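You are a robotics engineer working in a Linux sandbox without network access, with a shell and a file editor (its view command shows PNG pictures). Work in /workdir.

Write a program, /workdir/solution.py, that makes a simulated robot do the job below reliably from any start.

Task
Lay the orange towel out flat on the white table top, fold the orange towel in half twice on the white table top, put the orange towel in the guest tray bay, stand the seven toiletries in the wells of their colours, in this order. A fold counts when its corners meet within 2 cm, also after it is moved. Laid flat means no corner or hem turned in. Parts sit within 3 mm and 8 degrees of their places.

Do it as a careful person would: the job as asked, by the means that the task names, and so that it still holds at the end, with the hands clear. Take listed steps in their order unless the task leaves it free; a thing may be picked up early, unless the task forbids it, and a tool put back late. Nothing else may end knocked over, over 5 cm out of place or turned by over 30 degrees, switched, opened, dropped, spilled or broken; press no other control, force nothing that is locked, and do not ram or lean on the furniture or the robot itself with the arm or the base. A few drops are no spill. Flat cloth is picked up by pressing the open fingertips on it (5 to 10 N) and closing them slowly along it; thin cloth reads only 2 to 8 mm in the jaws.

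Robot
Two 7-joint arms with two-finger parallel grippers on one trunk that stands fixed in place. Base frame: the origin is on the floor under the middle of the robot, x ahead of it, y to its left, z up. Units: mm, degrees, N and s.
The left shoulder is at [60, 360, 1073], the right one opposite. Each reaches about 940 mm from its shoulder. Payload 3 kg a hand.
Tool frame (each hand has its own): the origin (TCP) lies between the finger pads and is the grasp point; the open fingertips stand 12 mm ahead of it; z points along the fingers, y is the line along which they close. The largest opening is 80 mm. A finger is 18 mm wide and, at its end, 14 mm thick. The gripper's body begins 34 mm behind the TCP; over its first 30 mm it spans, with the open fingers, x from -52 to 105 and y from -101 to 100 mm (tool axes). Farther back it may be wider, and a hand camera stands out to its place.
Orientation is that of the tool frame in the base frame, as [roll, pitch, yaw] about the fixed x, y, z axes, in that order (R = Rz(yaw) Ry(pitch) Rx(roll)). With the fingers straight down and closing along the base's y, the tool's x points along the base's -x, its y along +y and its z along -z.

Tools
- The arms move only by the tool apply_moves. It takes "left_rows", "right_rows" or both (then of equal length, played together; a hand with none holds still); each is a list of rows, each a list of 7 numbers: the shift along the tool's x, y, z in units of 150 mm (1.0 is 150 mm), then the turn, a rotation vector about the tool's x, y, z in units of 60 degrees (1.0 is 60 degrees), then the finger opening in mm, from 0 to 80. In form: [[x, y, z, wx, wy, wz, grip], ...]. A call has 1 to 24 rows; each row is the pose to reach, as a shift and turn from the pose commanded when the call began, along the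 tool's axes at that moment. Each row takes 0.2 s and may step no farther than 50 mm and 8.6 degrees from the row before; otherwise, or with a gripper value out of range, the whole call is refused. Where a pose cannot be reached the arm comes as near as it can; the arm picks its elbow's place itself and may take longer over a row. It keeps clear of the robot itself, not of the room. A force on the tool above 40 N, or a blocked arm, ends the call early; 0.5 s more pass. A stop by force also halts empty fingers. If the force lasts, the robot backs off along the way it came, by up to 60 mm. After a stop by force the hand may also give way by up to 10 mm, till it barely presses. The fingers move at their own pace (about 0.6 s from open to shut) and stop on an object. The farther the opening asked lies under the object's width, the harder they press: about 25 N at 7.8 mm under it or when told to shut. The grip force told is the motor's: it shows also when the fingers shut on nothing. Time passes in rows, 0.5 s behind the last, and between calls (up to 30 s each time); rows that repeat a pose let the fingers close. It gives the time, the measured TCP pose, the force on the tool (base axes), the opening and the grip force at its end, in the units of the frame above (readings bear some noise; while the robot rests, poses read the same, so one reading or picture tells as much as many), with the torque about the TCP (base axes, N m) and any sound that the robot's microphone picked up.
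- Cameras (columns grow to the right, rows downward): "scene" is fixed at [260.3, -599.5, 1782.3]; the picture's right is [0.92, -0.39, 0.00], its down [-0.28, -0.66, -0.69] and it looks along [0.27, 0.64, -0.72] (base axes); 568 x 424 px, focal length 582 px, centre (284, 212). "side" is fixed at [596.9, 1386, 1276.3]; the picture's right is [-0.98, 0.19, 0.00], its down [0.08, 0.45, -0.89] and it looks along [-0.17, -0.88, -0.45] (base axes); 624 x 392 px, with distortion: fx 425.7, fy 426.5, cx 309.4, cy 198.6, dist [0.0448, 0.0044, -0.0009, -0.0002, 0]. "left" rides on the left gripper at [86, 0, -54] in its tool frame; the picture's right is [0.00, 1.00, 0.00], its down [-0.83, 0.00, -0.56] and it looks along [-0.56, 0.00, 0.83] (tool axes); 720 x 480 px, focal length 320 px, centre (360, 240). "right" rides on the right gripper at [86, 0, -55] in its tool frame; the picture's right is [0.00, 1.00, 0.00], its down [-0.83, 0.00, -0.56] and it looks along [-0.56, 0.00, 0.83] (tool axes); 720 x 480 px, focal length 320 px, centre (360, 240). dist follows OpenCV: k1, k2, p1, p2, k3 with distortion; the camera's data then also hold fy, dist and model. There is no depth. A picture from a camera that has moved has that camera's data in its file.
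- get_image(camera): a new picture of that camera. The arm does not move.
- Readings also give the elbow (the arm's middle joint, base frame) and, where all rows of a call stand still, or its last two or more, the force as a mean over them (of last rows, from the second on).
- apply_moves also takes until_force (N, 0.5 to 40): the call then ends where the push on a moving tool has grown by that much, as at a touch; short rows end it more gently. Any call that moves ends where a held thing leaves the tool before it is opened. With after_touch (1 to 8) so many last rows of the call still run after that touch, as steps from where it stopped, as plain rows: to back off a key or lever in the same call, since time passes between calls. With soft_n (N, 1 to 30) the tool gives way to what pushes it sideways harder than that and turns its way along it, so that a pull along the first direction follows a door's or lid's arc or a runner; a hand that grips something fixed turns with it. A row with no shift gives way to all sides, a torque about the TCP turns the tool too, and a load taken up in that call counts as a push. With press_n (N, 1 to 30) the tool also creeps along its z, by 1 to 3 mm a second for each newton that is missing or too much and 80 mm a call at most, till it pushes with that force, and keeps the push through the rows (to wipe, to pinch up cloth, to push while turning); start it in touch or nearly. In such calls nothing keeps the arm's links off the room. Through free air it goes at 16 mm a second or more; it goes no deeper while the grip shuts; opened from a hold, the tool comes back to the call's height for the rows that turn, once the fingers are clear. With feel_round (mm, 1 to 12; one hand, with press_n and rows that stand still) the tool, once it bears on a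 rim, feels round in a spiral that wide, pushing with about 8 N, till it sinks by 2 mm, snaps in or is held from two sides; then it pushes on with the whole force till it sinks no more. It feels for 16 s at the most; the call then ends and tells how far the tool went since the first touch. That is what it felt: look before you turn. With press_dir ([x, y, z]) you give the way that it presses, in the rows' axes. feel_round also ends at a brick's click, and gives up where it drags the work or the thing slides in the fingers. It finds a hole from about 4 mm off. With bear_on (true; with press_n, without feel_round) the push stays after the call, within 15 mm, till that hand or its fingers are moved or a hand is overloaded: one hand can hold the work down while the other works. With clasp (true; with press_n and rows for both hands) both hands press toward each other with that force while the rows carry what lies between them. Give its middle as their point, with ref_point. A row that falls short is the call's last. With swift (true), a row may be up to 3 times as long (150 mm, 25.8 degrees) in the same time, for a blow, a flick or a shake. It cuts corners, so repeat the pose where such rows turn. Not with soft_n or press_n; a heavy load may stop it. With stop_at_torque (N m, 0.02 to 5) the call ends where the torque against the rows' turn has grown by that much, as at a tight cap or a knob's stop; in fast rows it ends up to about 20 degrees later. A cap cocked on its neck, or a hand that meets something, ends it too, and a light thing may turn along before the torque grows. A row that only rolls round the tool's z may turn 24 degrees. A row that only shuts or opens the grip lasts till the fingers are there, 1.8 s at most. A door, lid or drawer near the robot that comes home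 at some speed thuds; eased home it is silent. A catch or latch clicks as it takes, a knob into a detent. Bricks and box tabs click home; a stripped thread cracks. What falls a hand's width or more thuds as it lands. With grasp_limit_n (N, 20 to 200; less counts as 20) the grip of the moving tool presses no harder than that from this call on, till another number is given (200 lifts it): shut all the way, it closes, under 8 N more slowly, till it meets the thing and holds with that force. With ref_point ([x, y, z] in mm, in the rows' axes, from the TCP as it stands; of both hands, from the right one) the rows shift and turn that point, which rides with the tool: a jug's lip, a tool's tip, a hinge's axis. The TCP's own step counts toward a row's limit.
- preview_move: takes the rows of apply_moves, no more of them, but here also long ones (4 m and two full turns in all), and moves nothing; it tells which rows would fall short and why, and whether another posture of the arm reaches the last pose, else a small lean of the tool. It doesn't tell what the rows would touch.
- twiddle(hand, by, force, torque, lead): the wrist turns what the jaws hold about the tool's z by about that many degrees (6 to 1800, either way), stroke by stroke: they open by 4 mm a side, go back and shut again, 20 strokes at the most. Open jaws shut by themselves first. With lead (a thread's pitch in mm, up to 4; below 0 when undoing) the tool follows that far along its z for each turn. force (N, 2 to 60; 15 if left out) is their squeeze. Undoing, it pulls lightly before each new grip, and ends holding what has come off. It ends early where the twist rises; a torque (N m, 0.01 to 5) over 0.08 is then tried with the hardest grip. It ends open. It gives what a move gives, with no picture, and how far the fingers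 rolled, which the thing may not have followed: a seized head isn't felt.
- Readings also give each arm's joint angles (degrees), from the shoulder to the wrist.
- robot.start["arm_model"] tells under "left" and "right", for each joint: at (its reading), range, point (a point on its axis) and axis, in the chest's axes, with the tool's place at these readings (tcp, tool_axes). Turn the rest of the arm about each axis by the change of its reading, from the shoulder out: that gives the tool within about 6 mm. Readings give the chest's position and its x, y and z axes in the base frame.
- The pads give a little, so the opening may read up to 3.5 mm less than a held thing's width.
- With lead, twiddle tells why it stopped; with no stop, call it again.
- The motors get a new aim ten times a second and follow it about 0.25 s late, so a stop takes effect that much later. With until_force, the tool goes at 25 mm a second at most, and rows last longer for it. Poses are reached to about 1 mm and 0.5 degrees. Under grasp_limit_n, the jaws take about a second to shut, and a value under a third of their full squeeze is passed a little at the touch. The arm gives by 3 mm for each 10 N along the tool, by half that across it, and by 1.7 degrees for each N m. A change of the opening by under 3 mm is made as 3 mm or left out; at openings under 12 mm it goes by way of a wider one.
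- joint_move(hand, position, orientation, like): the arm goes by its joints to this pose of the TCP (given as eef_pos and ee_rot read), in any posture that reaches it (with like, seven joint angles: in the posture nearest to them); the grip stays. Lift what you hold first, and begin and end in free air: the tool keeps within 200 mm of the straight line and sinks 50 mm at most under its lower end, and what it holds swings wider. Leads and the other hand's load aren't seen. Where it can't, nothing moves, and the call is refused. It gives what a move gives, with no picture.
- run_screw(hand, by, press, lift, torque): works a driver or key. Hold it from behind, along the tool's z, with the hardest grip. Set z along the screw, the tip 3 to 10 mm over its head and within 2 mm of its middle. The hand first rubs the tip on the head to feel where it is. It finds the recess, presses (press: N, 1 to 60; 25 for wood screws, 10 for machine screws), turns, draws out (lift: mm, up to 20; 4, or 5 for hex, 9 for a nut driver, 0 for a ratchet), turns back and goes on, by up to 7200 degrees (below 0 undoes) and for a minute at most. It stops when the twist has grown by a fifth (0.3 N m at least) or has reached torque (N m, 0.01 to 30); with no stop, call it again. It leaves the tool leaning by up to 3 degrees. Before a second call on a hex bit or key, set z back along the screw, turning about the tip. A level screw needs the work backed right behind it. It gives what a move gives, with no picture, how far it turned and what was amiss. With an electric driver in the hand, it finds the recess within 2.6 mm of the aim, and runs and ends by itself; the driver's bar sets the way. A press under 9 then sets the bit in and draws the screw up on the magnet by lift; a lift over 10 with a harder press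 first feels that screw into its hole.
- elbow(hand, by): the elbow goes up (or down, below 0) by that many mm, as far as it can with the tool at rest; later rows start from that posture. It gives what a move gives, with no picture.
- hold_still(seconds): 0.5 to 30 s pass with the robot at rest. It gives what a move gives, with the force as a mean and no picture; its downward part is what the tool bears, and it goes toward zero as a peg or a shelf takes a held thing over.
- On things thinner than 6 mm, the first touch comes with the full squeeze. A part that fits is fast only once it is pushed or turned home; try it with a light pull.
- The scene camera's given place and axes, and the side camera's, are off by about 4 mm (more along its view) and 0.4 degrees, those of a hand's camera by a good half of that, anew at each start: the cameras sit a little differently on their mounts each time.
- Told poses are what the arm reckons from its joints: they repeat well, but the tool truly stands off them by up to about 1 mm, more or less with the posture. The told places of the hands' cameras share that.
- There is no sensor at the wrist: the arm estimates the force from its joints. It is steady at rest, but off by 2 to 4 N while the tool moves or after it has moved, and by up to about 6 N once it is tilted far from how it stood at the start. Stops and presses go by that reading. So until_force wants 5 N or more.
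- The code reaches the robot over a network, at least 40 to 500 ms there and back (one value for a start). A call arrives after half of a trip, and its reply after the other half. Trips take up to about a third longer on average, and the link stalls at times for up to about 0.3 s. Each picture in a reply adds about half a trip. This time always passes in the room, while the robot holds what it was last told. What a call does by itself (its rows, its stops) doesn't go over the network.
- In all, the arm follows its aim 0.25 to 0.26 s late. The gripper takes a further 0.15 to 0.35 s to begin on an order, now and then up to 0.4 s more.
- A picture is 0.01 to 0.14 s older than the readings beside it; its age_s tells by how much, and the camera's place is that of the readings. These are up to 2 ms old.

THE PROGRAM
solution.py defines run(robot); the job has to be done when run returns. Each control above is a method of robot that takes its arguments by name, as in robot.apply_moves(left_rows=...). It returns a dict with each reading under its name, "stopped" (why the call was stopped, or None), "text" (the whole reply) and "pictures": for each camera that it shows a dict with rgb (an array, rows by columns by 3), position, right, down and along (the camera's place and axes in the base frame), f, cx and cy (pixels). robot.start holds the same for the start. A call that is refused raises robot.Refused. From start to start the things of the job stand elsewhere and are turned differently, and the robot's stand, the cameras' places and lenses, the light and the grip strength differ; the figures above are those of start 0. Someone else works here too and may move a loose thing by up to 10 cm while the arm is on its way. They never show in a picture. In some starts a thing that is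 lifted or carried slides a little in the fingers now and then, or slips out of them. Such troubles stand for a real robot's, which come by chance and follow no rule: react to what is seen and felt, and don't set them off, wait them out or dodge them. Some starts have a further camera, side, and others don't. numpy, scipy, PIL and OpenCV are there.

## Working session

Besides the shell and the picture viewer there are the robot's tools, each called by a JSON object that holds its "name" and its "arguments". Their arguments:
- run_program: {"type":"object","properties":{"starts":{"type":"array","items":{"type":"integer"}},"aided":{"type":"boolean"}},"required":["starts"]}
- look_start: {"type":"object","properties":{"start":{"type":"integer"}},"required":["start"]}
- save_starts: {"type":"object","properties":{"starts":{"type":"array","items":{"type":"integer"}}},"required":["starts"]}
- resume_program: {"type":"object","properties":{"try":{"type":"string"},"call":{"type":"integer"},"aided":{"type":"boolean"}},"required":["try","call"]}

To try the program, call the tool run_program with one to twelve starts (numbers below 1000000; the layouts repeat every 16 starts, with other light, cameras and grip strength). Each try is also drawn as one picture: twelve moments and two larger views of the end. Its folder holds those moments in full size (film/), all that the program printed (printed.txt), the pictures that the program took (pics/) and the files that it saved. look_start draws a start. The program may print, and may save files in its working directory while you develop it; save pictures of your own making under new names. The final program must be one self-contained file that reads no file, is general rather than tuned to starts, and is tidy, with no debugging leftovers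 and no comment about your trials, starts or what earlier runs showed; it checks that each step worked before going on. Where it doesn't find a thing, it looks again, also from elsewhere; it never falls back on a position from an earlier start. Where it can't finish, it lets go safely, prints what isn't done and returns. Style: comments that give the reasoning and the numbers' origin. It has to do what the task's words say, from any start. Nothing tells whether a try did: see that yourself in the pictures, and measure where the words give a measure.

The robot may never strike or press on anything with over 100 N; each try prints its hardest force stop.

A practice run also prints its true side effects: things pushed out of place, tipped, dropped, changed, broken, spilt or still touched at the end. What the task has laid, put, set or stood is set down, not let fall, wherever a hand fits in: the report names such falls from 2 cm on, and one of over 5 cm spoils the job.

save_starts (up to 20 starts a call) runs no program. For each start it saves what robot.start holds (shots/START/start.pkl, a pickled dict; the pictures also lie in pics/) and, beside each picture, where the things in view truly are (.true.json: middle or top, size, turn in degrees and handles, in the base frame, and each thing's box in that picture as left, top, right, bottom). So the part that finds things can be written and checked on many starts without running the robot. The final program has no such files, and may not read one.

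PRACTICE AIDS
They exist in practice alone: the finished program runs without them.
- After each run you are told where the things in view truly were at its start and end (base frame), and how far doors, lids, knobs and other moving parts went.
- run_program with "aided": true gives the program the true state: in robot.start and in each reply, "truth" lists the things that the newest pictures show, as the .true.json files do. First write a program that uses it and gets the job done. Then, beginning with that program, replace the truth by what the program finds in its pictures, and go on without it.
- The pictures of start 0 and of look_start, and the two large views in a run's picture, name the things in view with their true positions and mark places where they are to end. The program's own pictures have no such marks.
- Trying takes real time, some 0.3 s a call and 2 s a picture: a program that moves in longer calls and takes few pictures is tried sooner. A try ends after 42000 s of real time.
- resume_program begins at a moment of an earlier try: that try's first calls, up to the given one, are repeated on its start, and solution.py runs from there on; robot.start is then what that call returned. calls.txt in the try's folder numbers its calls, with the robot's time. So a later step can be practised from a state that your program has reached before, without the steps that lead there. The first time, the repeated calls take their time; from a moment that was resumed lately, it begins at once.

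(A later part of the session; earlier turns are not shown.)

```bash
cd /workdir && cat p/e_bottles.py
```

```text
# ---------------------------------------------------------------- standing the bottles in their wells

PITCHES = (0, 12, -15, 22, -25, 30)     # of the hand, at which its camera sees a held bottle's foot
STEEP_PITCHES = (35, -35, 40, -45, -55, -62, -70)     # good enough for moving a bottle to an easier spot
LOW_CAMERA = 18         # beyond this pitch the camera hangs lower than the TCP
LYING_PITCH = 20        # the most at which the camera still clears the table when the TCP is at a lying bottle
SKIM = 22               # a carried bottle's height over what is under it: room to slide a little, but no long fall


class Stocker:
    """Stands the toiletries in their wells."""

    def __init__(self, room):
        self.room, self.arms = room, room.arms
        self.hand = self.bottle = self.pitch = None     # bottle is None unless one is in the fingers
        self.hang = self.sweep = 0.     # how far the held bottle reaches from the TCP, downward and sideways
        self.width = 0.                 # between the fingers
        self.righters = HANDS           # the hands that may have the room to stand a lying bottle up
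        self.efforts = {}               # results of effort(), which is slow

    # ---- choosing poses

    @staticmethod
    def hold_height(bottle):
        """The pads take the body at its shoulder, so that the hand, 34 higher, clears the seated neighbours."""
        return 44 if bottle.shoulder == bottle.height else max(bottle.shoulder - 6, 58)

    def above(self, pose, by, grip=None):
        """The pose raised; near the wall, a hand that leans toward it also backs off along its fingers."""
        pose = lifted(pose, by, grip)
        if pose[0] > self.arms.free_x:
            pose[0] -= by * max(np.tan(np.radians(pose[4])), 0)
        return pose

    def best_pose(self, hand, bottle, point, pitch, spare, obstacles, yaws=None, hang=0):
        """(cost, pose) of the best yaw for holding a bottle at a point; `spare` is the opening beyond its width."""
        best, middle = (np.inf, None), middle_yaw(hand, point)
        for yaw in wrap(np.arange(0, 360, 10.) if yaws is None else np.array(yaws), middle):
            pose = pitched(point, yaw, pitch, 2 * bottle.radius + spare)
            cost = abs(wrap(yaw)) / 30          # the wrist is most at ease with the camera on the robot's side
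            way = [self.above(pose, by) for by in (0, 30, 60, 95)]
            if cost >= best[0] or abs(yaw - middle) > 145 or not all(in_reach(hand, p) for p in way):
                continue
            room = min(self.room.clearance(p, obstacles) for p in way)
            cost += 2 * max(.7 * min(spare, 20) - room, 0)
            if hang:        # nothing should stand between the camera and the foot when it is over its well
                foot = point - (hang - WELL_DEPTH - 10) * UP
                sight = point + axes(pose) @ CAMERA - foot
                share = np.clip((obstacles - foot) @ sight / (sight @ sight), 0, 1)
                cost += max(13 - np.linalg.norm(obstacles - foot - np.outer(share, sight), axis=1).min(), 0)
            if room > 2 and cost < best[0]:
                best = cost, pose
        return best

    def take_pose(self, hand, name, pitch):
        """(cost, pose) for grasping a loose bottle; the pose is None if there is no room for it."""
        room, bottle = self.room, BOTTLES[name]
        foot, axis = room.loose[name]
        if axis[2] > .5:
            # Steeply slanted pads also hold a bottle that is a little ahead of the TCP, which adds to the reach.
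            point, inward = foot + self.hold_height(bottle) * UP, raised(unit((SHOULDER[hand] - foot)[:2]), 0)
            for short in (0, 4, 8) if pitch in STEEP_PITCHES else (0,):
                cost, pose = self.best_pose(hand, bottle, point + short * inward, pitch, 20, room.obstacles(name))
                if pose is not None:
                    break
            return cost + short, pose
        # A lying bottle is held just under its shoulder, and high enough for the fingertips to clear the floor.
        # If it is only to be laid elsewhere, it may also be held near its foot, either way round, and askew:
        # the closing fingers then swing it into line.
        holds = [(0, 0, bottle.shoulder - 10)] if pitch == LYING_PITCH else itertools.product(
            (0, 25, -25, 50, -50), (0, 180), (bottle.shoulder - 10, 16))
        best, obstacles = (np.inf, None), room.obstacles(name)
        for skew, turn, along in holds:
            c, s = heading(abs(skew))
            spare = min(2 * bottle.radius * (1 / c - 1) + FINGER_WIDTH * s / c + 16, 80 - 2 * bottle.radius)
            point = foot + along * axis + max(16.5 - bottle.radius, 0) * UP
            cost, pose = self.best_pose(hand, bottle, point, pitch, spare, obstacles, [bearing(-axis) + skew + turn])
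            best = min(best, (cost + abs(skew) / 2, pose), key=CHEAPEST)
        return best

    def put_pose(self, hand, name, pitch, obstacles):
        """(cost, pose) for holding a bottle in its well."""
        hang = self.hold_height(BOTTLES[name])
        point = self.room.tray.seat(name) + hang * UP
        return self.best_pose(hand, BOTTLES[name], point, pitch, 10, obstacles, hang=hang)

    def holds(self, name):
        """The (hand, pitch) that suit a bottle's well; those with the camera hanging low only if no others do.

        A low camera makes the hand pass high over the other bottles, and a bottle that slips from there falls over.
        """
        obstacles = self.room.obstacles(name)
        holds = [(hand, pitch) for pitch in PITCHES for hand in HANDS
                 if self.put_pose(hand, name, pitch, obstacles)[0] < 25]
        return [(hand, pitch) for hand, pitch in holds if pitch < LOW_CAMERA] or holds

    def effort(self, name, seated):
        """How awkward it is to reach this bottle's well between the seated ones."""
        tray = self.room.tray
        near = frozenset(n for n in seated if abs(tray.order.index(n) - tray.order.index(name)) < 3)
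        if (name, near) not in self.efforts:
            bodies = np.vstack([BOTTLES[n].body(tray.seat(n)) for n in near] + [np.zeros(3)])
            self.efforts[name, near] = min(100, *(
                abs(pitch) / 2 + abs(tray.well(name)[1] - SHOULDER[hand][1]) / 60
                + self.put_pose(hand, name, pitch, bodies)[0] for pitch in PITCHES for hand in HANDS))
        return self.efforts[name, near]

    def harm(self, name):
        """How much this bottle, once seated, would be in the way at the empty wells."""
        seated = self.room.seated
        return sum(max(self.effort(other, seated | {name}) - self.effort(other, seated) - 6, 0)
                   for other in BOTTLES.keys() - seated - {name})

    def choose(self, setbacks):
        """(name, hand, pitch) of the standing bottle that is easiest to take straight to its well, or None.

        Each setback makes its choice dearer, and the third one rules it out.
        """
        room, best = self.room, (np.inf, None)
        harms = {name: self.harm(name) for name in BOTTLES.keys() - room.seated}
        names = [name for name, (_, axis) in room.loose.items() if axis[2] > .5 and harms[name] == min(harms.values())]
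        for pitch, name, hand in itertools.product(PITCHES, names, HANDS):
            across = abs(room.loose[name][0][1] - SHOULDER[hand][1]) + abs(room.tray.well(name)[1] - SHOULDER[hand][1])
            cost = abs(pitch) / 2 + 8 * (pitch > LOW_CAMERA) + across / 100 + 7 * setbacks[name, hand, pitch]
            if setbacks[name, hand, pitch] > 2:
                continue
            if cost < best[0]:
                cost += self.take_pose(hand, name, pitch)[0]
            if cost < best[0]:
                cost += self.put_pose(hand, name, pitch, room.obstacles(name))[0]
            if cost < best[0]:
                best = cost, (name, hand, pitch)
        return best[1]

    # ---- moving

    def travel(self, hand, pose):
        """Up, across and down to a pose, drawing back from the wall while the hand turns."""
        arms = self.arms
        arms.unwind(hand)
        arms.make_room(hand, pose)
        over = self.above(pose, max(TRAVEL - pose[2], 0))
        turned = over.copy()
        turned[0] = min(over[0], arms.free_x)
        if not in_reach(hand, turned):
            turned[4:6] = least_lean(hand, turned)
        self.carry(hand, *arms.withdrawn(hand), turned, over, pose, pose)
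        arms.sync(hand)

    def carry(self, hand, *way, **options):
        """As Arms.go, and watches the opening: every cap but the jar's is 7 narrower than its body."""
        arms, bottle = self.arms, self.bottle
        stopped = arms.go(hand, *way, least_gap=bottle and self.width - 3, **options)
        if stopped != 'slipped':
            return stopped
        self.width, self.hang = arms.gap(hand), bottle.height + 8
        if self.width < bottle.cap:     # otherwise the fingers have caught it again by its cap
            self.room.upset.add(bottle.name)
            self.let_go(80)
        raise Trouble('a bottle slipped in the fingers')

    def low_way(self, goal):
        """Poses that take the held bottle to the goal round the other things rather than high over them."""
        arms, room, start = self.arms, self.room, self.arms.pose[self.hand]
        # How low hand and bottle reach within each distance of the TCP, whatever their yaw.
        corners = hand_corners(lifted(start, 0, 2 * self.bottle.radius)) - start[:3]
        shape = np.linspace(corners[:, :, None], corners[:, None], 6).reshape(-1, 3)
        shape = np.vstack([shape, [self.sweep, 0, -self.hang]])
        distances = np.arange(0, 330., 5)
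        lowest = np.array([shape[np.hypot(*shape[:, :2].T) + 14 > d, 2].min(initial=500) for d in distances])
        places = room.places(12, 0)
        xy, floor = places[..., :2].reshape(-1, 2), places[..., 2].ravel()
        things = np.vstack([room.obstacles(), raised(xy, np.maximum(floor, Tray.RIM))[floor > TABLE]])
        height = np.full(len(xy), TABLE + self.hang)
        for thing in things:
            height = np.maximum(height, thing[2] - np.interp(np.hypot(*(xy - thing[:2]).T), distances, lowest))
        # Height costs; so do the limits of the arm's reach, and places where a fallen bottle would be hard to get.
        own, other = (np.linalg.norm(xy - SHOULDER[hand][:2], axis=1) for hand in (self.hand, OTHER[self.hand]))
        shift = 3.6 * abs(self.pitch)       # of the wrist
        cramped = np.maximum(np.maximum(np.abs(own - 540) - 230, 310 - other) + shift, 0)
        space = np.minimum.reduce([spatial.cKDTree(things[:, :2]).query(xy)[0], xy[:, 0] - room.near,
                                   xy[:, 1] - room.right, room.left - xy[:, 1], room.far - 100 - xy[:, 0]])
        cost = 1 + (height - TABLE - self.hang) / 20 + np.maximum(80 - space, 0) / 25 + cramped / 8
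        pairs = spatial.cKDTree(xy).query_pairs(28, output_type='ndarray').T
        graph = sparse.coo_matrix((cost[pairs].sum(0) * np.linalg.norm(xy[pairs[0]] - xy[pairs[1]], axis=1), pairs),
                                  shape=(len(xy),) * 2)
        back = self.above(start, 60)
        first, last = (np.linalg.norm(xy - pose[:2], axis=1).argmin() for pose in (back, goal))
        toward = sparse.csgraph.dijkstra(graph, False, last, True)[1]
        path = [first]
        while path[-1] != last:
            path.append(toward[path[-1]])
        path = [first] + path + [last]
        points = np.vstack([start[:2], xy[path[1:-1]], goal[:2]])
        points = raised(points, ndimage.maximum_filter1d(height[path], 3) + SKIM)
        # The hand turns along the way, but not beside the wall or where the arm is cramped.
        turning = np.cumsum((points[:, 0] < arms.free_x + 25) / (1 + cramped[path]) + 1e-6)
        yaws = start[3] + (goal[3] - start[3]) * (turning - turning[0]) / (turning[-1] - turning[0])
        way = np.array([pitched(point, yaw, self.pitch, 2 * self.bottle.radius) for point, yaw in zip(points, yaws)])
        # Now that its yaw is known, the hand can often pass lower.
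        zs = []
        for pose in way:
            under = np.linalg.norm(things[:, :2] - pose[:2], axis=1) < self.sweep + 16
            tries = np.arange(things[under, 2].max(initial=TABLE) + self.hang + SKIM, pose[2], 5)
            zs.append(next((z for z in tries if room.clearance(lifted(pose, z - pose[2]), things) > 20), pose[2]))
        way[:, 2], way[:, 6] = np.minimum(ndimage.maximum_filter1d(zs, 3), way[:, 2]), 0
        return [*way, lifted(goal, way[-1, 2] - goal[2], 0)]

    def bring(self, goal):
        self.arms.make_room(self.hand, goal)
        way = self.low_way(goal)
        self.carry(self.hand, *way, way[-1], step=28)
        self.arms.sync(self.hand)

    def take(self, name, hand, pitch):
        """Grasps a bottle after a last look at it; returns its foot and axis as seen then."""
        arms, room, bottle = self.arms, self.room, BOTTLES[name]
        take = self.take_pose(hand, name, pitch)[1]
        for _ in range(5):
            if take is None:
                raise Trouble(f'no clear way to grasp the {name} bottle')
            rise = room.floor(take[:2]) + 120 - take[2]     # the fingertips stay 20 over the tallest bottle
            self.travel(hand, self.above(take, rise, 80))
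            room.confirm(arms.picture(hand), name)
            planned, take = take, self.take_pose(hand, name, pitch)[1]
            if take is None or norm(take[:3] - planned[:3]) > 12 or abs(take[3] - planned[3]) > 35:
                continue
            arms.go(hand, *[self.above(take, rise)] * 2)
            if not arms.go(hand, self.above(take, 25), take, step=10, until_force=6):
                break
            arms.go(hand, self.above(take, rise), step=20)
        else:
            raise Trouble(f'the {name} bottle keeps moving')
        arms.go(hand, dict(grip=0))
        foot, axis = room.loose.pop(name)
        self.hand, self.bottle, self.pitch = hand, bottle, pitch
        self.hang, self.width = arms.measured(hand)[2] - foot[2] + bottle.radius * (1 - axis[2]), arms.gap(hand)
        self.sweep = bottle.radius if axis[2] > .5 else bottle.height - 10
        if abs(self.width - 2 * bottle.radius + 1) > 3.5:       # the pads give by about 1
            room.upset.add(name)
            self.let_go()
            raise Trouble(f'the fingers missed the {name} bottle')
        return foot, axis

    def let_go(self, opening=None):
        """Eases the push, opens by 5 a side, which fits between seated bottles, and draws the fingers off."""
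        opening, self.bottle = opening or 2 * self.bottle.radius + 10, None
        self.arms.sync(self.hand)
        here = self.arms.pose[self.hand]
        self.arms.go(self.hand, lifted(here, 1), lifted(here, 1, opening))
        self.arms.go(self.hand, *[self.above(here, by, opening) for by in (1, 15, 50, 90)], step=25)

    def lower(self, pose, step=3):
        """Goes down to a pose or till the bottle touches; returns how much higher the hand stayed.

        The force reading drifts while the arm moves, so a stop counts only if a second push gets no farther.
        """
        short = np.inf
        while short > 7:
            if not self.carry(self.hand, lifted(pose, 0, 0), step=step, until_force=5):
                return 0.
            before, short = short, self.arms.measured(self.hand)[2] - pose[2]
            if short > before - 4:
                break
        return short

    # ---- the wells

    def foot_offset(self, play=2.5):
        """How far the held bottle's foot must go to be over its well; also corrects the tray's place.

        A foot that has slid down looks like one that is nearer to the camera, so only `play` of that is believed.
        """
        arms, room, bottle = self.arms, self.room, self.bottle
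        picture, expected = arms.picture(self.hand), arms.measured(self.hand)[:3] - self.hang * UP
        foot, match = bottle.held_foot(picture, expected)
        ignore = room.unhidden(picture)
        picture.cover(ignore, np.vstack([bottle.body(foot), bottle.body(expected + 30 * UP)]), 3)
        foot = expected + unit(foot - expected) * min(norm(foot - expected), play)
        tray = room.tray.refined(picture, 8, bottle.name, ignore)
        log('   foot', foot - expected, match, 'well', tray.well(bottle.name), tray.well(bottle.name) - room.tray.well(bottle.name), tray.match)
        if tray.match < .25 or match < .25 or norm(tray.centre - room.tray.centre) > 10:
            raise Trouble('the tray has been moved, or the bottle hangs askew')
        if tray.match > .5:
            room.tray = tray
        return room.tray.well(bottle.name) - foot[:2]

    def insert(self):
        """Lowers the held bottle into its well, which has only 1 mm of play all round."""
        arms, room, hand, name = self.arms, self.room, self.hand, self.bottle.name
        put = self.put_pose(hand, name, self.pitch, room.obstacles())[1]
        if put is None:
            raise Trouble(f'no clear way to the {name} well')
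        put[2], put[6] = Tray.FLOOR + self.hang, 0
        self.bring(put)
        if arms.pose[hand][2] > put[2] + WELL_DEPTH + 25:     # the well must be seen before going down between bottles
            self.foot_offset()
            put[:2] = room.tray.well(name)
        doubts, play = 0, 2.5
        # If looking twice hasn't found the well, spots round the aim are tried, a little more than the play apart.
        for hop in [np.zeros(2)] * 2 + list(ring(1.6, 4)):
            # The foot's edge is told from the well's best when it is about 14 over the rim.
            short = self.lower(lifted(put, WELL_DEPTH + 14), 5) + WELL_DEPTH + 14
            if short < WELL_DEPTH + 17:
                self.carry(hand, lifted(put, WELL_DEPTH + 14))
                put[:2] += self.foot_offset(play) + hop
                self.carry(hand, *[lifted(put, WELL_DEPTH + 14)] * 2)
                short = self.lower(put)
            if 7 < short < 15:      # cocked in the well's mouth: rock it
                self.carry(hand, *[arms.pose[hand] + [*shift, 0, 0, 0, 0, 0] for shift in (*ring(1.5, 6), (0, 0))])
                short = self.lower(put)
            log('   short', short)
            # The bottle may have slid in the fingers; a depth that repeats is the well's floor.
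            doubts += short < 15
            if short < 7 or doubts > 1:
                self.let_go()
                room.seated.add(name)
                return
            if short > 15:          # on the rim, which tells how low the foot truly hangs
                self.hang, play = min(self.hang + short - WELL_DEPTH, self.bottle.height + TIP), 10
                put[2] = Tray.FLOOR + self.hang
            self.carry(hand, lifted(arms.pose[hand], 8), lifted(put, WELL_DEPTH + 14))
        raise Trouble(f'the {name} bottle did not go into its well')

    # ---- the table

    def free_pose(self, hand, name, pitch, hang, near, most=8):
        """A pose, costing `most` at most, that stands a bottle on a free spot of the table; or None.

        Once the towel is out of the way, the spot must also suit a hand that can reach the bottle's well.
        """
        room, bottle, obstacles = self.room, BOTTLES[name], self.room.obstacles(name)
        holds = self.holds(name) if room.site is None else []
        for spot in room.free_spots(near):
            cost, pose = self.best_pose(hand, bottle, spot + hang * UP, pitch, 20, obstacles)
            onward = (self.best_pose(other, bottle, pose[:3], lean, 20, obstacles)[0] < 8 for other, lean in holds)
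            if cost < most and (not holds or any(onward)):
                return pose
        return None

    def set_down(self, here=False):
        """Stands the held bottle on a free spot of the table or, as a last resort, where the hand is."""
        name, start = self.bottle.name, self.arms.pose[self.hand]
        for most in () if here else (8, 30):
            pose = self.free_pose(self.hand, name, self.pitch, self.hang, start[:2], most)
            if pose is not None:
                self.bring(pose)
                break
        else:
            pose = lifted(start, self.room.floor(start[:2]) + self.hang - start[2])
        # The table stops it. The aim lies lower, since the bottle may have slid in the fingers either way.
        self.lower(lifted(pose, min(self.hold_height(self.bottle) - self.hang, 0) - 26))
        self.let_go()
        self.room.loose[name] = raised(pose[:2], self.room.floor(pose[:2])), UP

    def shift(self, names):
        """Moves one of these standing bottles to a free spot; returns its name, or None if there is no room to."""
        for most, pitch, name, hand in itertools.product((8, 30), PITCHES + STEEP_PITCHES, names, HANDS):
            foot, hang = self.room.loose[name][0], self.hold_height(BOTTLES[name])
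            if (self.take_pose(hand, name, pitch)[0] < 25
                    and self.free_pose(hand, name, pitch, hang, foot[:2], most) is not None):
                self.take(name, hand, pitch)
                self.set_down()
                return name
        return None

    def righting(self, spot, along, obstacles):
        """Poses that turn the held, lying bottle upright over a spot, its foot just clear of the table; or None.

        It is a quarter turn about the closing line, with the hand coming from the side. The squat jar rights
        itself from less, and the hand needs that room.
        """
        angles = np.linspace(0, 86 if along > 45 else 70, 7)
        heights = np.maximum(heading(angles).T @ [self.bottle.radius, along] + 12, self.hang + 15)
        for yaw in (70, -70, 90, -90, 110, -110):
            way = [pitched(spot + height * UP, yaw, self.pitch - angle, 0) for angle, height in zip(angles, heights)]
            rest = [lifted(way[-1], by, 2 * self.bottle.radius + 16) for by in (along - heights[-1], 90)]
            if (abs(yaw - middle_yaw(self.hand, spot)) < 145
                    and all(in_reach(self.hand, p) and self.room.clearance(p, obstacles) > 4 for p in way + rest)
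                    and self.arms.can_follow(self.hand, *self.low_way(way[0]), *way, *rest)):
                return way
        return None

    def handier(self, spot, along, cap_ahead, obstacles):
        """As righting, to lay the bottle down again so that it can be taken for righting, also if it rolls a little."""
        bottle = self.bottle
        for yaw in sorted(np.arange(-135, 136, 15) + middle_yaw(self.hand, spot), key=abs):
            axis = raised(heading(yaw) * cap_ahead, 0)
            point, grasps = spot + self.hang * UP, bearing(-axis) + np.array([[0], [-20], [20]])
            onward = point + (bottle.shoulder - 10 - along) * axis
            cost, pose = self.best_pose(self.hand, bottle, point, self.pitch, 16, obstacles, [yaw])
            if cost < 20 and any(all(self.best_pose(hand, bottle, onward, LYING_PITCH, 16, obstacles, yaws)[0] < 6
                                     for yaws in grasps) for hand in self.righters):
                return [lifted(pose, 12, 0)]
        return None

    def stand_up(self, name):
        """Stands a lying bottle on its foot; if it lies awkwardly for that, lays it handier for the next time."""
        arms, room, bottle = self.arms, self.room, BOTTLES[name]
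        middle = room.loose[name][0] + room.loose[name][1] * bottle.height / 2
        hands = sorted(HANDS, key=lambda hand: abs(middle[1] - SHOULDER[hand][1]))
        # Cap and foot are told apart best from straight above.
        room.confirm(arms.look(hands[0], middle[:2], 250), name, (1, -1))
        grasps = [(LYING_PITCH, hand) for hand in self.righters] + list(itertools.product((18, 0, -20, -40), HANDS))
        cost, pitch, hand = min((self.take_pose(hand, name, pitch)[0] + 15 * (pitch != LYING_PITCH) + abs(pitch) / 10
                                 + 3 * hands.index(hand), pitch, hand) for pitch, hand in grasps)
        if cost == np.inf:
            raise Trouble(f'the lying {name} bottle cannot be grasped')
        log('   lying grasp', cost, pitch, hand, self.take_pose(hand, name, pitch)[1])
        foot, axis = self.take(name, hand, pitch)
        held, obstacles = arms.pose[hand], room.obstacles()
        along, cap_ahead = (held[:3] - foot) @ axis, np.sign(heading(held[3]) @ axis[:2])
        spots = [spot for spot in room.free_spots(held[:2])
                 if np.linalg.norm(obstacles - spot, axis=1).min() > self.sweep + 10]
        ways = (self.righting(spot, along, obstacles) for spot in spots if pitch == LYING_PITCH)
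        way = next(filter(None, ways), None)
        upright = way is not None
        if not upright:
            self.righters = (OTHER[hand],) if pitch == LYING_PITCH else HANDS
            ways = (self.handier(spot, along, cap_ahead, obstacles) for spot in spots)
            way = next(filter(None, ways), [lifted(held, 12)])
        self.bring(way[0])
        self.carry(hand, *way, step=20)
        self.lower(lifted(way[-1], -22))
        self.let_go(2 * bottle.radius + 16)
        spot, axis = raised(way[-1][:2], room.floor(way[-1][:2])), raised(heading(way[-1][3]) * cap_ahead, 0)
        room.loose[name] = (spot, UP) if upright else (spot + bottle.radius * UP - along * axis, axis)

    def recover(self):
        """After a step has failed: puts down what is held, and makes sure of the tray and of what is in it."""
        try:
            if self.bottle:
                self.set_down()
        except Trouble:
            self.arms.unwind(self.hand, always=True)
            raise
        try:
            self.room.check_wells()
        except Trouble:
            self.room.find_tray()
            self.room.check_wells()

    def run(self):
        """Takes one step after another till a picture shows all seven in their wells; that leaves room for setbacks."""
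        room, shifted, setbacks, failed, searches = self.room, set(), collections.Counter(), False, 0
        for _ in range(45):
            choice = None
            try:
                if failed:
                    self.recover()
                    failed = False
                if len(room.seated) == len(BOTTLES):
                    room.check_wells()
                    if len(room.seated) == len(BOTTLES):
                        return
                if BOTTLES.keys() - room.seated - room.loose.keys():
                    room.scan()
                # A fallen bottle comes first, since the hand has less room beside the tray with each one seated.
                lying = [name for name, (_, axis) in room.loose.items() if axis[2] < .5]
                lying.sort(key=setbacks.__getitem__)
                choice = None if lying and not setbacks[lying[0]] else self.choose(setbacks)
                log('choice', choice, lying)
                unshifted = sorted(room.loose.keys() - shifted - set(lying))
                if choice and choice[0] in unshifted and choice[1:] not in self.holds(choice[0]):
                    self.shift(choice[:1])      # to where it can be taken in a better way
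                    shifted.add(choice[0])
                elif choice:
                    self.take(*choice)
                    self.insert()
                elif lying and setbacks[lying[0]] < 3:
                    choice = lying[0]
                    self.stand_up(choice)
                elif name := self.shift(unshifted):
                    shifted.add(name)
                elif searches < 3:      # nothing is left to try with what is known, so all is looked for afresh
                    searches += 1
                    room.upset, room.mirages, room.loose = set(BOTTLES), [], {}
                    room.check_wells()
                    shifted.clear()
                    setbacks.clear()
                else:
                    break
            except Trouble as trouble:
                log('TROUBLE', trouble)
                failed = True
                setbacks[choice] += 1
        raise Trouble('these toiletries are not in their wells: ' + ', '.join(sorted(BOTTLES.keys() - room.seated)))
```

```bash
cd /workdir && sed -n '/^RESULT bay/,$p' runs/086_start193/log.txt | grep -v "PREVIEW\|get_i\|   well " | grep -n "" | grep "TRUTH\|TROUBLE\|choice\|lying\|limit" | cut -c1-150 | head -150
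```

```text
2:choice ('blue', 'right', 0) []
8:     TRUTH blue shower gel miniature [714.0, -565.0, 779.0] 31
9:TROUBLE a bottle slipped in the fingers
11:     TRUTH blue shower gel miniature [727.0, -561.0, 797.0] 23
13:     TRUTH blue shower gel miniature [727.0, -561.0, 780.0] 23
16:     TRUTH blue shower gel miniature [701.0, -582.0, 756.0] 90
19:choice ('red', 'right', 0) []
25:     TRUTH red face cream pot [636.0, -563.0, 787.0] 0
27:     TRUTH red face cream pot [529.0, -579.0, 765.0] 0
30:TROUBLE a bottle slipped in the fingers
44:choice ('green', 'right', 12) []
50:     TRUTH green shampoo miniature [673.0, -469.0, 830.0] 0
52:     TRUTH green shampoo miniature [673.0, -469.0, 822.0] 0
57:     TRUTH green shampoo miniature [674.0, -467.0, 788.0] 0
61:choice ('pink', 'right', 12) []
67:     TRUTH pink body lotion miniature [538.0, -470.0, 824.0] 0
70:     TRUTH pink body lotion miniature [538.0, -468.0, 814.0] 0
72:     TRUTH pink body lotion miniature [539.0, -469.0, 815.0] 0
75:     TRUTH pink body lotion miniature [541.0, -468.0, 814.0] 0
77:     TRUTH pink body lotion miniature [541.0, -468.0, 783.0] 0
81:choice ('purple', 'right', 0) []
90:     TRUTH purple bath foam miniature [515.0, -514.0, 832.0] 0
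92:     TRUTH purple bath foam miniature [493.0, -467.0, 832.0] 0
94:     TRUTH purple bath foam miniature [493.0, -469.0, 825.0] 0
98:     TRUTH purple bath foam miniature [496.0, -467.0, 825.0] 0
100:     TRUTH purple bath foam miniature [496.0, -467.0, 791.0] 0
104:choice ('yellow', 'right', 12) []
111:     TRUTH yellow conditioner miniature [629.0, -401.0, 760.0] 90
114:TROUBLE a bottle slipped in the fingers
128:choice None ['yellow']
130:   lying [ 685.5 -399.6  778. ] [-1. -0.  0.] 0.63
131:   lying grasp 10.07 20 right [ 629.6 -402.2  780.5    2.7   20.     1.    44. ]
133:   lying [ 673.8 -409.1  778. ] [-1.   0.1  0. ] 0.64
136:     TRUTH [[647, -242, 755], [653, -240, 749], [650, -245, 771], [653, -245, 760]] 0.26 780.0
137:     TRUTH yellow conditioner miniature [629.0, -407.0, 760.0] 90
139:     TRUTH [[647, -242, 755], [653, -240, 749], [650, -244, 770], [653, -244, 760]] 0.26 782.0
141:   lying [ 671.9 -409.1  778. ] [-1.  0.  0.] 0.69
144:     TRUTH [[647, -242, 755], [653, -240, 749], [650, -245, 771], [653, -245, 760]] 0.26 781.0
146:     TRUTH [[648, -249, 755], [654, -242, 749], [653, -252, 769], [655, -251, 760]] 0.26 784.0
147:[260] apply 5s t=571.3  R [ 615.3 -408.1  781.2] [-180.   20.  178.] F [-1.2 -0.5  0.6] gap 38.0 [-10  32  -1 133 -32  -6  24] row 2 (right hand):
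148:     TRUTH [[648, -249, 755], [654, -242, 749], [653, -251, 769], [655, -251, 760]] 0.26 784.0
149:TROUBLE the arm was stopped: stopped in row 2 (right hand): the force on the tool passed its limit at 40 N (the readings are from after the stop);
164:choice ('red', 'right', 12) ['yellow']
170:     TRUTH red face cream pot [407.0, -468.0, 813.0] 0
172:     TRUTH red face cream pot [407.0, -469.0, 804.0] 0
177:     TRUTH red face cream pot [406.0, -468.0, 771.0] 0
181:choice ('white', 'right', 12) ['yellow']
186:     TRUTH white hand wash miniature [888.0, -298.0, 779.0] 0
188:     TRUTH white hand wash miniature [637.0, -563.0, 800.0] 0
190:     TRUTH white hand wash miniature [449.0, -470.0, 857.0] 0
193:     TRUTH white hand wash miniature [449.0, -467.0, 819.0] 0
198:     TRUTH white hand wash miniature [450.0, -468.0, 785.0] 1
202:choice ('blue', 'right', 0) ['yellow']
204:TROUBLE the blue bottle is not where it was
215:choice None ['blue', 'yellow']
217:   lying [ 728.1 -559.5  756. ] [-0.8 -0.6  0. ] 0.81
218:   lying grasp 3.33 20 right [ 692.9 -589.1  756.5   40.    15.3   12.9   48. ]
220:   lying [ 727.2 -561.1  756. ] [-0.8 -0.6  0. ] 0.87
226:     TRUTH blue shower gel miniature [679.0, -582.0, 756.0] 90
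229:TROUBLE a bottle slipped in the fingers
239:choice None ['yellow', 'blue']
241:   lying [ 688.  -405.8  778. ] [-1.  -0.1  0. ] 0.67
242:   lying grasp 6.0 20 right [ 632.2 -410.9  780.5    5.2   19.9    1.8   44. ]
244:   lying [ 674.8 -410.9  778. ] [-1.  0.  0.] 0.69
246:   lying [ 672.5 -408.3  778. ] [-1.   0.1  0. ] 0.7
249:     TRUTH [[648, -249, 755], [654, -242, 749], [653, -251, 770], [655, -251, 760]] 0.26 782.0
250:     TRUTH yellow conditioner miniature [629.0, -409.0, 760.0] 90
252:     TRUTH [[648, -249, 755], [654, -242, 749], [653, -251, 769], [655, -251, 760]] 0.26 783.0
253:     TRUTH yellow conditioner miniature [629.0, -406.0, 760.0] 90
255:     TRUTH [[648, -248, 755], [654, -241, 749], [653, -251, 769], [655, -251, 760]] 0.25 785.0
257:     TRUTH [[648, -248, 755], [654, -241, 749], [652, -250, 769], [655, -250, 760]] 0.26 782.0
258:TROUBLE the fingers missed the yellow bottle
263:choice None ['blue', 'yellow']
265:   lying [ 707.4 -560.7  756. ] [-0.8 -0.6  0. ] 0.82
266:   lying grasp 3.25 20 right [ 671.  -588.8  756.5   37.6   15.8   12.2   48. ]
268:   lying [ 706.2 -562.5  756. ] [-0.8 -0.6  0. ] 0.84
274:     TRUTH blue shower gel miniature [668.0, -584.0, 756.0] 90
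275:TROUBLE a bottle slipped in the fingers
282:TROUBLE a bottle slipped in the fingers
287:choice None ['yellow', 'blue']
289:   lying [ 662.1 -336.5  778. ] [-0. -1.  0.] 0.34
290:TROUBLE the yellow bottle is not where it was
299:choice None ['blue', 'yellow']
301:   lying [ 701.8 -572.1  756. ] [-0.9 -0.3  0. ] 0.83
302:   lying grasp 2.68 20 right [ 658.7 -588.2  756.5   20.4   18.7    7.    48. ]
304:   lying [ 700.1 -573.2  756. ] [-0.9 -0.3  0. ] 0.85
310:     TRUTH blue shower gel miniature [722.0, -588.0, 834.0] 90
312:     TRUTH blue shower gel miniature [753.0, -581.0, 823.0] 90
314:     TRUTH blue shower gel miniature [756.0, -569.0, 787.0] 4
316:     TRUTH blue shower gel miniature [756.0, -569.0, 778.0] 4
319:     TRUTH blue shower gel miniature [755.0, -571.0, 777.0] 0
321:choice ('blue', 'right', 12) ['yellow']
327:     TRUTH blue shower gel miniature [684.0, -553.0, 777.0] 1
330:TROUBLE a bottle slipped in the fingers
344:choice ('blue', 'right', -15) ['yellow']
350:     TRUTH blue shower gel miniature [585.0, -469.0, 835.0] 0
353:     TRUTH blue shower gel miniature [584.0, -470.0, 818.0] 1
357:     TRUTH blue shower gel miniature [585.0, -468.0, 817.0] 1
359:     TRUTH blue shower gel miniature [585.0, -468.0, 784.0] 1
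363:choice None ['yellow']
369:choice None ['yellow']
371:   lying [ 679.2 -337.4  778. ] [-0.3 -0.9  0. ] 0.35
372:TROUBLE the yellow bottle is not where it was
386:choice None ['yellow']
388:   lying [ 688.2 -409.2  778. ] [-1. -0.  0.] 0.64
389:   lying grasp 54.61 -40 right [ 672.2 -409.3  780.5   25.5  -36.1  -17.2   55.3]
391:   lying [ 688.2 -409.8  778. ] [-1. -0.  0.] 0.64
396:   lying [ 688.5 -409.9  778. ] [-1. -0.  0.] 0.64
401:TROUBLE the yellow bottle is not where it was
403:choice ('yellow', 'right', 0) []
405:TROUBLE the yellow bottle is not where it was
420:choice None ['yellow']
422:   lying [ 688.  -413.2  778. ] [-1.   0.1  0. ] 0.6
423:   lying grasp 66.06 -20 right [ 672.  -412.2  780.5   46.4  -13.8  -14.5   80. ]
425:   lying [ 688.2 -413.   778. ] [-1.  0.  0.] 0.73
428:     TRUTH [[648, -248, 755], [654, -242, 749], [653, -250, 769], [655, -251, 760]] 0.26 780.0
430:     TRUTH [[650, -251, 755], [656, -244, 749], [654, -253, 769], [657, -253, 760]] 0.26 782.0
431:     TRUTH green shampoo miniature [675.0, -470.0, 788.0] 0
432:     TRUTH yellow conditioner miniature [635.0, -410.0, 760.0] 90
433:     TRUTH blue shower gel miniature [586.0, -470.0, 783.0] 0
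434:     TRUTH bamboo guest tray [542.0, -351.0, 753.0] 0
436:     TRUTH yellow conditioner miniature [623.0, -408.0, 760.0] 90
438:     TRUTH yellow conditioner miniature [622.0, -410.0, 760.0] 90
439:TROUBLE the fingers missed the yellow bottle
454:choice None ['yellow']
464:choice None ['yellow']
466:   lying [ 666.5 -410.8  778. ] [-1. -0.  0.] 0.63
467:   lying grasp 62.51 -20 right [ 650.5 -411.4  780.5   52.1  -12.3  -15.8   80. ]
469:   lying [ 679.9 -414.7  778. ] [-1.  0.  0.] 0.72
470:TROUBLE no clear way to grasp the yellow bottle
472:choice None ['yellow']
474:   lying [ 666.8 -410.8  778. ] [-1. -0.  0.] 0.66
475:   lying grasp 61.58 -20 right [ 650.8 -411.5  780.5   52.5  -12.2  -15.9   80. ]
477:   lying [ 680.  -414.9  778. ] [-1.  0.  0.] 0.69
478:TROUBLE no clear way to grasp the yellow bottle
480:choice None ['yellow']
482:   lying [ 666.7 -410.5  778. ] [-1. -0.  0.] 0.62
483:   lying grasp 60.98 -20 right [ 650.8 -411.2  780.5   52.6  -12.1  -15.9   80. ]
485:   lying [ 679.9 -415.   778. ] [-1.  0.  0.] 0.73
486:TROUBLE no clear way to grasp the yellow bottle
488:choice None ['yellow']
502:choice None ['yellow']
504:   lying [ 665.1 -410.7  778. ] [-1. -0.  0.] 0.58
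505:   lying grasp 64.07 -20 right [ 649.1 -411.3  780.5   52.3  -12.2  -15.8   80. ]
507:   lying [ 680.3 -414.9  778. ] [-1.  0.  0.] 0.67
508:TROUBLE no clear way to grasp the yellow bottle
510:choice None ['yellow']
512:   lying [ 667.2 -410.8  778. ] [-1. -0.  0.] 0.66
513:   lying grasp 61.5 -20 right [ 651.2 -411.4  780.5   52.2  -12.3  -15.8   80. ]
515:   lying [ 680.1 -415.   778. ] [-1.  0.  0.] 0.71
```

View /workdir/runs/086_start193/film.png

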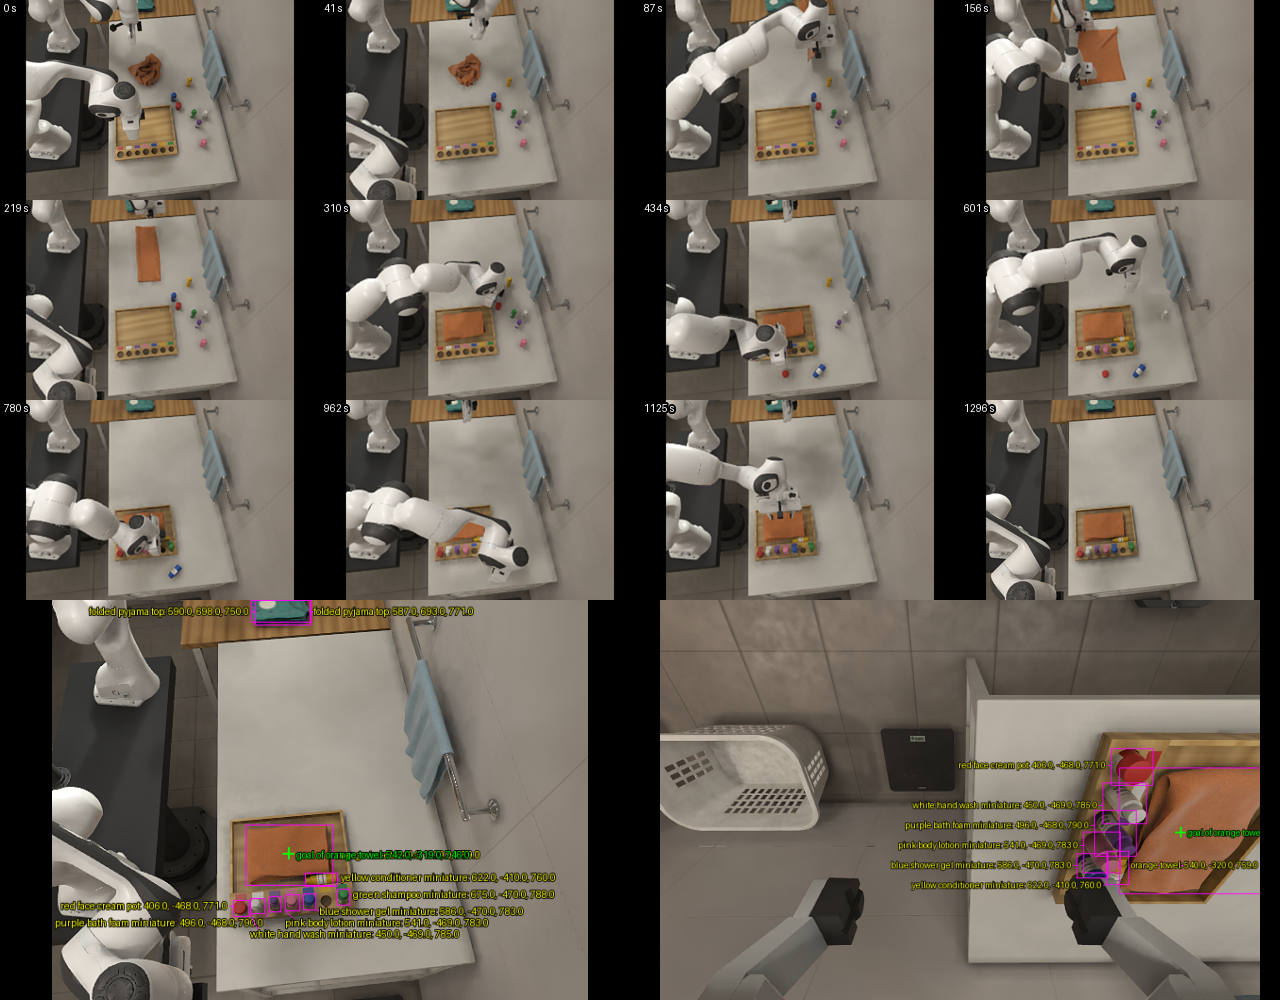

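```bash
cd /workdir && sed -n '/^RESULT bay/,$p' runs/086_start193/log.txt | grep -v "PREVIEW\|get_i\|   well " | sed -n 104,149p | cut -c1-190; grep -n "class Tray" -A45 p/b_see.py | head -80; grep -n "BOTTLES = " -A12 p/b_see.py
```

```text
choice ('yellow', 'right', 12) []
[216] apply 3s t=479.6  L [ 339.2  680.6 1019.9] [-180.    0. -180.] F [-1.2 -0.5  0.3] gap 79.9 [ 17 -38 -62 143 -37  62 -20] 
[217] apply 2s t=483.6  R [820.7 -73.7 861.4] [180.  12. 180.] F [ 0.3 -3.   0.2] gap 79.7 [ 14  59  12  61 -18  50  30] 
[219] apply 1s t=485.7  R [824.1 -75.  860.3] [180.  12. 180.] F [ 0.2 -0.8 -0.4] gap 47.8 [ 14  60  11  60 -18  50  30] 
[220] apply 2s t=488.7 {'until_force': 6} R [837.  -75.1 800.8] [180.  12. 180.] F [ 0.5 -0.4  1.5] gap 47.8 [ 16  71  10  49 -18  50  28] 
[221] apply 1s t=490.4  R [836.8 -75.  800.5] [180.  12. 180.] F [ 0.8 -0.2  0.9] gap 27.8 [ 16  71  10  49 -18  50  28] 
[222] apply 7s t=496.1  R [ 685.5 -408.5  863.7] [-180.   12. -157.] F [ 0.7 -1.4 -0.6] gap 0.0 [-33  30  27 118 -16  25 -19] row 24 (right hand): the held thing left the tool
     TRUTH yellow conditioner miniature [629.0, -401.0, 760.0] 90
[223] apply 3s t=497.6  R [ 685.4 -408.6  864.7] [-180.   12. -157.] F [ 1.8 -0.2 -1.2] gap 80.0 [-33  30  27 118 -16  25 -19] 
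[224] apply 1s t=499.4  R [ 685.4 -409.   953.8] [-180.   12. -157.] F [ 0.1 -1.4 -0.3] gap 80.0 [-37  20  33 118  -9  35 -23] 
TROUBLE a bottle slipped in the fingers
[225] apply 2s t=502.8  R [ 539.2 -342.9  967.9] [-180.  -34.  -90.] F [-0.7 -2.7 -3. ] gap 80.0 [-24   2  37 134 -41  60 -52] 
[227] apply 3s t=507.0  R [ 637.2 -490.5 1016. ] [180.   1. 180.] F [-1.2 -1.6  1.2] gap 80.0 [-39  11  27 114  -6  55  -8] 
[229] apply 2s t=510.4  R [ 636.7 -269.3 1017.5] [ 180.    1. -180.] F [-0.7 -1.7 -0.8] gap 80.0 [-24  11  34 116  -7  55  14] 
[231] apply 2s t=513.7  R [ 637.2  -49.2 1017.2] [ 180.    1. -180.] F [ 0.5 -2.  -0.5] gap 80.0 [ -4  26  38  98 -18  62  39] 
[233] apply 2s t=518.1  R [ 533.6 -429.5 1053.7] [ 180.  -26. -180.] F [-0.7 -1.7 -0.2] gap 80.0 [-31   6  25 112  -5  89  -5] 
[235] apply 2s t=521.9  R [ 534.  -140.  1052.3] [-180.  -26.  180.] F [-0.3 -1.7 -0.2] gap 80.0 [-16  15  42 104   1  89  26] 
[237] apply 2s t=525.0  R [ 677.6 -158.8  973.6] [180.  -9. 180.] F [ 0.  -1.7 -1.9] gap 80.0 [-10  32  34  92 -15  70  27] 
[239] apply 2s t=529.0  R [ 678.7 -378.6  973.5] [-180.   -9. -180.] F [ 0.4 -0.8 -1.2] gap 80.0 [-28  26  31 100 -14  67   7] 
[241] apply 2s t=533.0  R [ 677.1 -580.5  973.8] [-180.   -9. -180.] F [ 0.  -1.5 -1. ] gap 80.0 [-40  31  26  90 -17  71 -10] 
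[243] apply 1s t=534.9  L [ 339.7  680.5 1019.9] [-180.    0. -180.] F [-1.9  0.4  0.1] gap 79.9 [ 17 -37 -62 143 -37  62 -20] 
[244] apply 0s t=535.6  L [ 339.7  680.5 1019.9] [-180.    0. -180.] F [-1.9  0.5  0.1] gap 79.9 [ 17 -37 -62 143 -37  62 -20] 
[245] joint 1s t=537.3 {'hand': 'left', 'position': [364.05591591021545, 664.0559159102154, 1000.0], 'orientation': [180, 0, 180], 'like': [45.0, -10, 0, 140, 0, 50, 45.0]} L [ 363.7  663.9 
[246] apply 3s t=541.6  L [ 599.4  189.7 1086. ] [180. -14. 180.] F [-0.3  0.3 -1.6] gap 79.9 [ 47  13 -34 100  10  84  10] 
choice None ['yellow']
[248] apply 2s t=545.5  R [ 665.5 -405.9  898.3] [180. -34. 180.] F [-0.2  0.  -1.4] gap 80.0 [-21  46  24  77 -16  95   6] 
   lying [ 685.5 -399.6  778. ] [-1. -0.  0.] 0.63
   lying grasp 10.07 20 right [ 629.6 -402.2  780.5    2.7   20.     1.    44. ]
[250] apply 2s t=549.6  R [ 628.6 -401.8  883.8] [-180.   20. -177.] F [ 1.  -1.8  0.8] gap 80.0 [-33  19  26 135 -23   9   9] 
   lying [ 673.8 -409.1  778. ] [-1.   0.1  0. ] 0.64
[252] apply 2s t=552.4  R [ 618.8 -403.2  883.3] [180.  20. 174.] F [ 2.2 -2.1 -0.9] gap 44.0 [-25  16  17 137 -26   8  22] 
[253] apply 11s t=557.7 {'until_force': 6} R [ 618.8 -403.1  780.9] [180.  20. 174.] F [-0.8 -0.4  0.5] gap 44.0 [ -7  32  -3 132 -34  -5  31] row 11 (right hand): the force on the tool chan
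     TRUTH [[647, -242, 755], [653, -240, 749], [650, -245, 771], [653, -245, 760]] 0.26 780.0
     TRUTH yellow conditioner miniature [629.0, -407.0, 760.0] 90
[254] apply 5s t=559.7  R [ 617.5 -403.   884.2] [180.  20. 174.] F [ 0.7 -2.6 -2. ] gap 44.0 [-24  16  16 138 -26   8  22] 
     TRUTH [[647, -242, 755], [653, -240, 749], [650, -244, 770], [653, -244, 760]] 0.26 782.0
[255] apply 1s t=561.9  R [ 618.  -402.5  883.5] [180.  20. 174.] F [ 1.1 -2.8  0.6] gap 80.0 [-24  16  16 138 -26   7  22] 
   lying [ 671.9 -409.1  778. ] [-1.  0.  0.] 0.69
[257] apply 1s t=563.9  R [ 615.8 -407.5  884.9] [-180.   20.  178.] F [ 0.4 -1.8  0.1] gap 44.0 [-28  16  20 138 -24   7  15] 
[258] apply 6s t=568.5 {'until_force': 6} R [ 615.3 -407.5  781.4] [-180.   20.  178.] F [ 0.8 -1.   2.2] gap 44.0 [ -9  32  -1 133 -32  -6  24] 
     TRUTH [[647, -242, 755], [653, -240, 749], [650, -245, 771], [653, -245, 760]] 0.26 781.0
[259] apply 6s t=569.9  R [ 617.1 -407.   788.2] [-180.   20.  178.] F [ 0.7 -1.2 12.6] gap 0.0 [-10  31  -1 134 -32  -6  24] 
     TRUTH [[648, -249, 755], [654, -242, 749], [653, -252, 769], [655, -251, 760]] 0.26 784.0
[260] apply 5s t=571.3  R [ 615.3 -408.1  781.2] [-180.   20.  178.] F [-1.2 -0.5  0.6] gap 38.0 [-10  32  -1 133 -32  -6  24] row 2 (right hand): the force on the tool passed its limit at 4
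     TRUTH [[648, -249, 755], [654, -242, 749], [653, -251, 769], [655, -251, 760]] 0.26 784.0
TROUBLE the arm was stopped: stopped in row 2 (right hand): the force on the tool passed its limit at 40 N (the readings are from after the stop); the commanded pose is now the measured one
149:class Tray:
150-    """The tray's place. Its u axis runs along the row of wells, and v from the wells to the bay.
151-
152-    Sizes as measured on the tray: 330 x 290 outside, 26 high, floors 6 thick; the bay is 314 x 210;
153-    the wells share the bay's length evenly, and each has a 30 x 17 colour patch beside it.
154-    """
155-    HALF = np.array([165., 145.])
156-    RIM, FLOOR = TABLE + 26, TABLE + 6
157-    BAY, BAY_HALF = np.array([0., 32.]), np.array([157., 105.])
158-    ROW = (np.arange(7) - 3) * 314 / 7
159-    WELL, PATCH, PATCH_HALF = -118.6, -86.5, np.array([15., 8.5])
160-
161-    def __init__(self, centre, angle, order=None):
162-        self.centre, self.angle = np.array(centre, float), angle
163-        self.order = order      # the wells' colours along u
164-        self.match = 0.         # how well this place fitted its picture
165-
166-    def point(self, uv):
167-        u = heading(self.angle)
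168-        return self.centre + np.asarray(uv, float) @ np.array([u, normal(u)])
169-
170-    def local(self, xy):
171-        u = heading(self.angle)
172-        return (np.asarray(xy, float) - self.centre) @ np.array([u, normal(u)]).T
173-
174-    def outline(self):
175-        return self.point(box_corners(zip(-self.HALF, self.HALF)))
176-
177-    def well(self, name):
178-        return self.point([self.ROW[self.order.index(name)], self.WELL])
179-
180-    def seat(self, name):
181-        return raised(self.well(name), self.FLOOR)
182-
183-    def patch(self, index, scale=1.):
184-        """Points that fill the colour patch of a well."""
185-        inside = grid(np.linspace(-1, 1, 5), np.linspace(-1, 1, 4), 0)[..., :2] * self.PATCH_HALF * scale
186-        return raised(self.point(inside + [self.ROW[index], self.PATCH]), self.RIM)
187-
188-    @classmethod
189-    def find(cls, picture):
190-        """From a picture that shows most of the tray: its outline, then the side that has the patches."""
191-        points = grid(np.arange(150, 1100., 2), picture.position[1] + np.arange(-700, 700., 2), cls.RIM)
192-        labels, count = ndimage.label(ndimage.binary_opening(picture.sample(picture.colour('bamboo'), points) > .5))
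193-        masks = [picture.colour(name) for name in BOTTLES]
194-        for label in range(1, count + 1):
395:BOTTLES = {bottle.name: bottle for bottle in (
396-    Bottle('red', 34, 47, 33), Bottle('blue', 32, 71, 25), Bottle('pink', 32, 71, 25), Bottle('white', 28, 75.5, 20.5),
397-    Bottle('yellow', 28, 81, 21), Bottle('green', 28, 81, 21), Bottle('purple', 25, 86, 18))}
```

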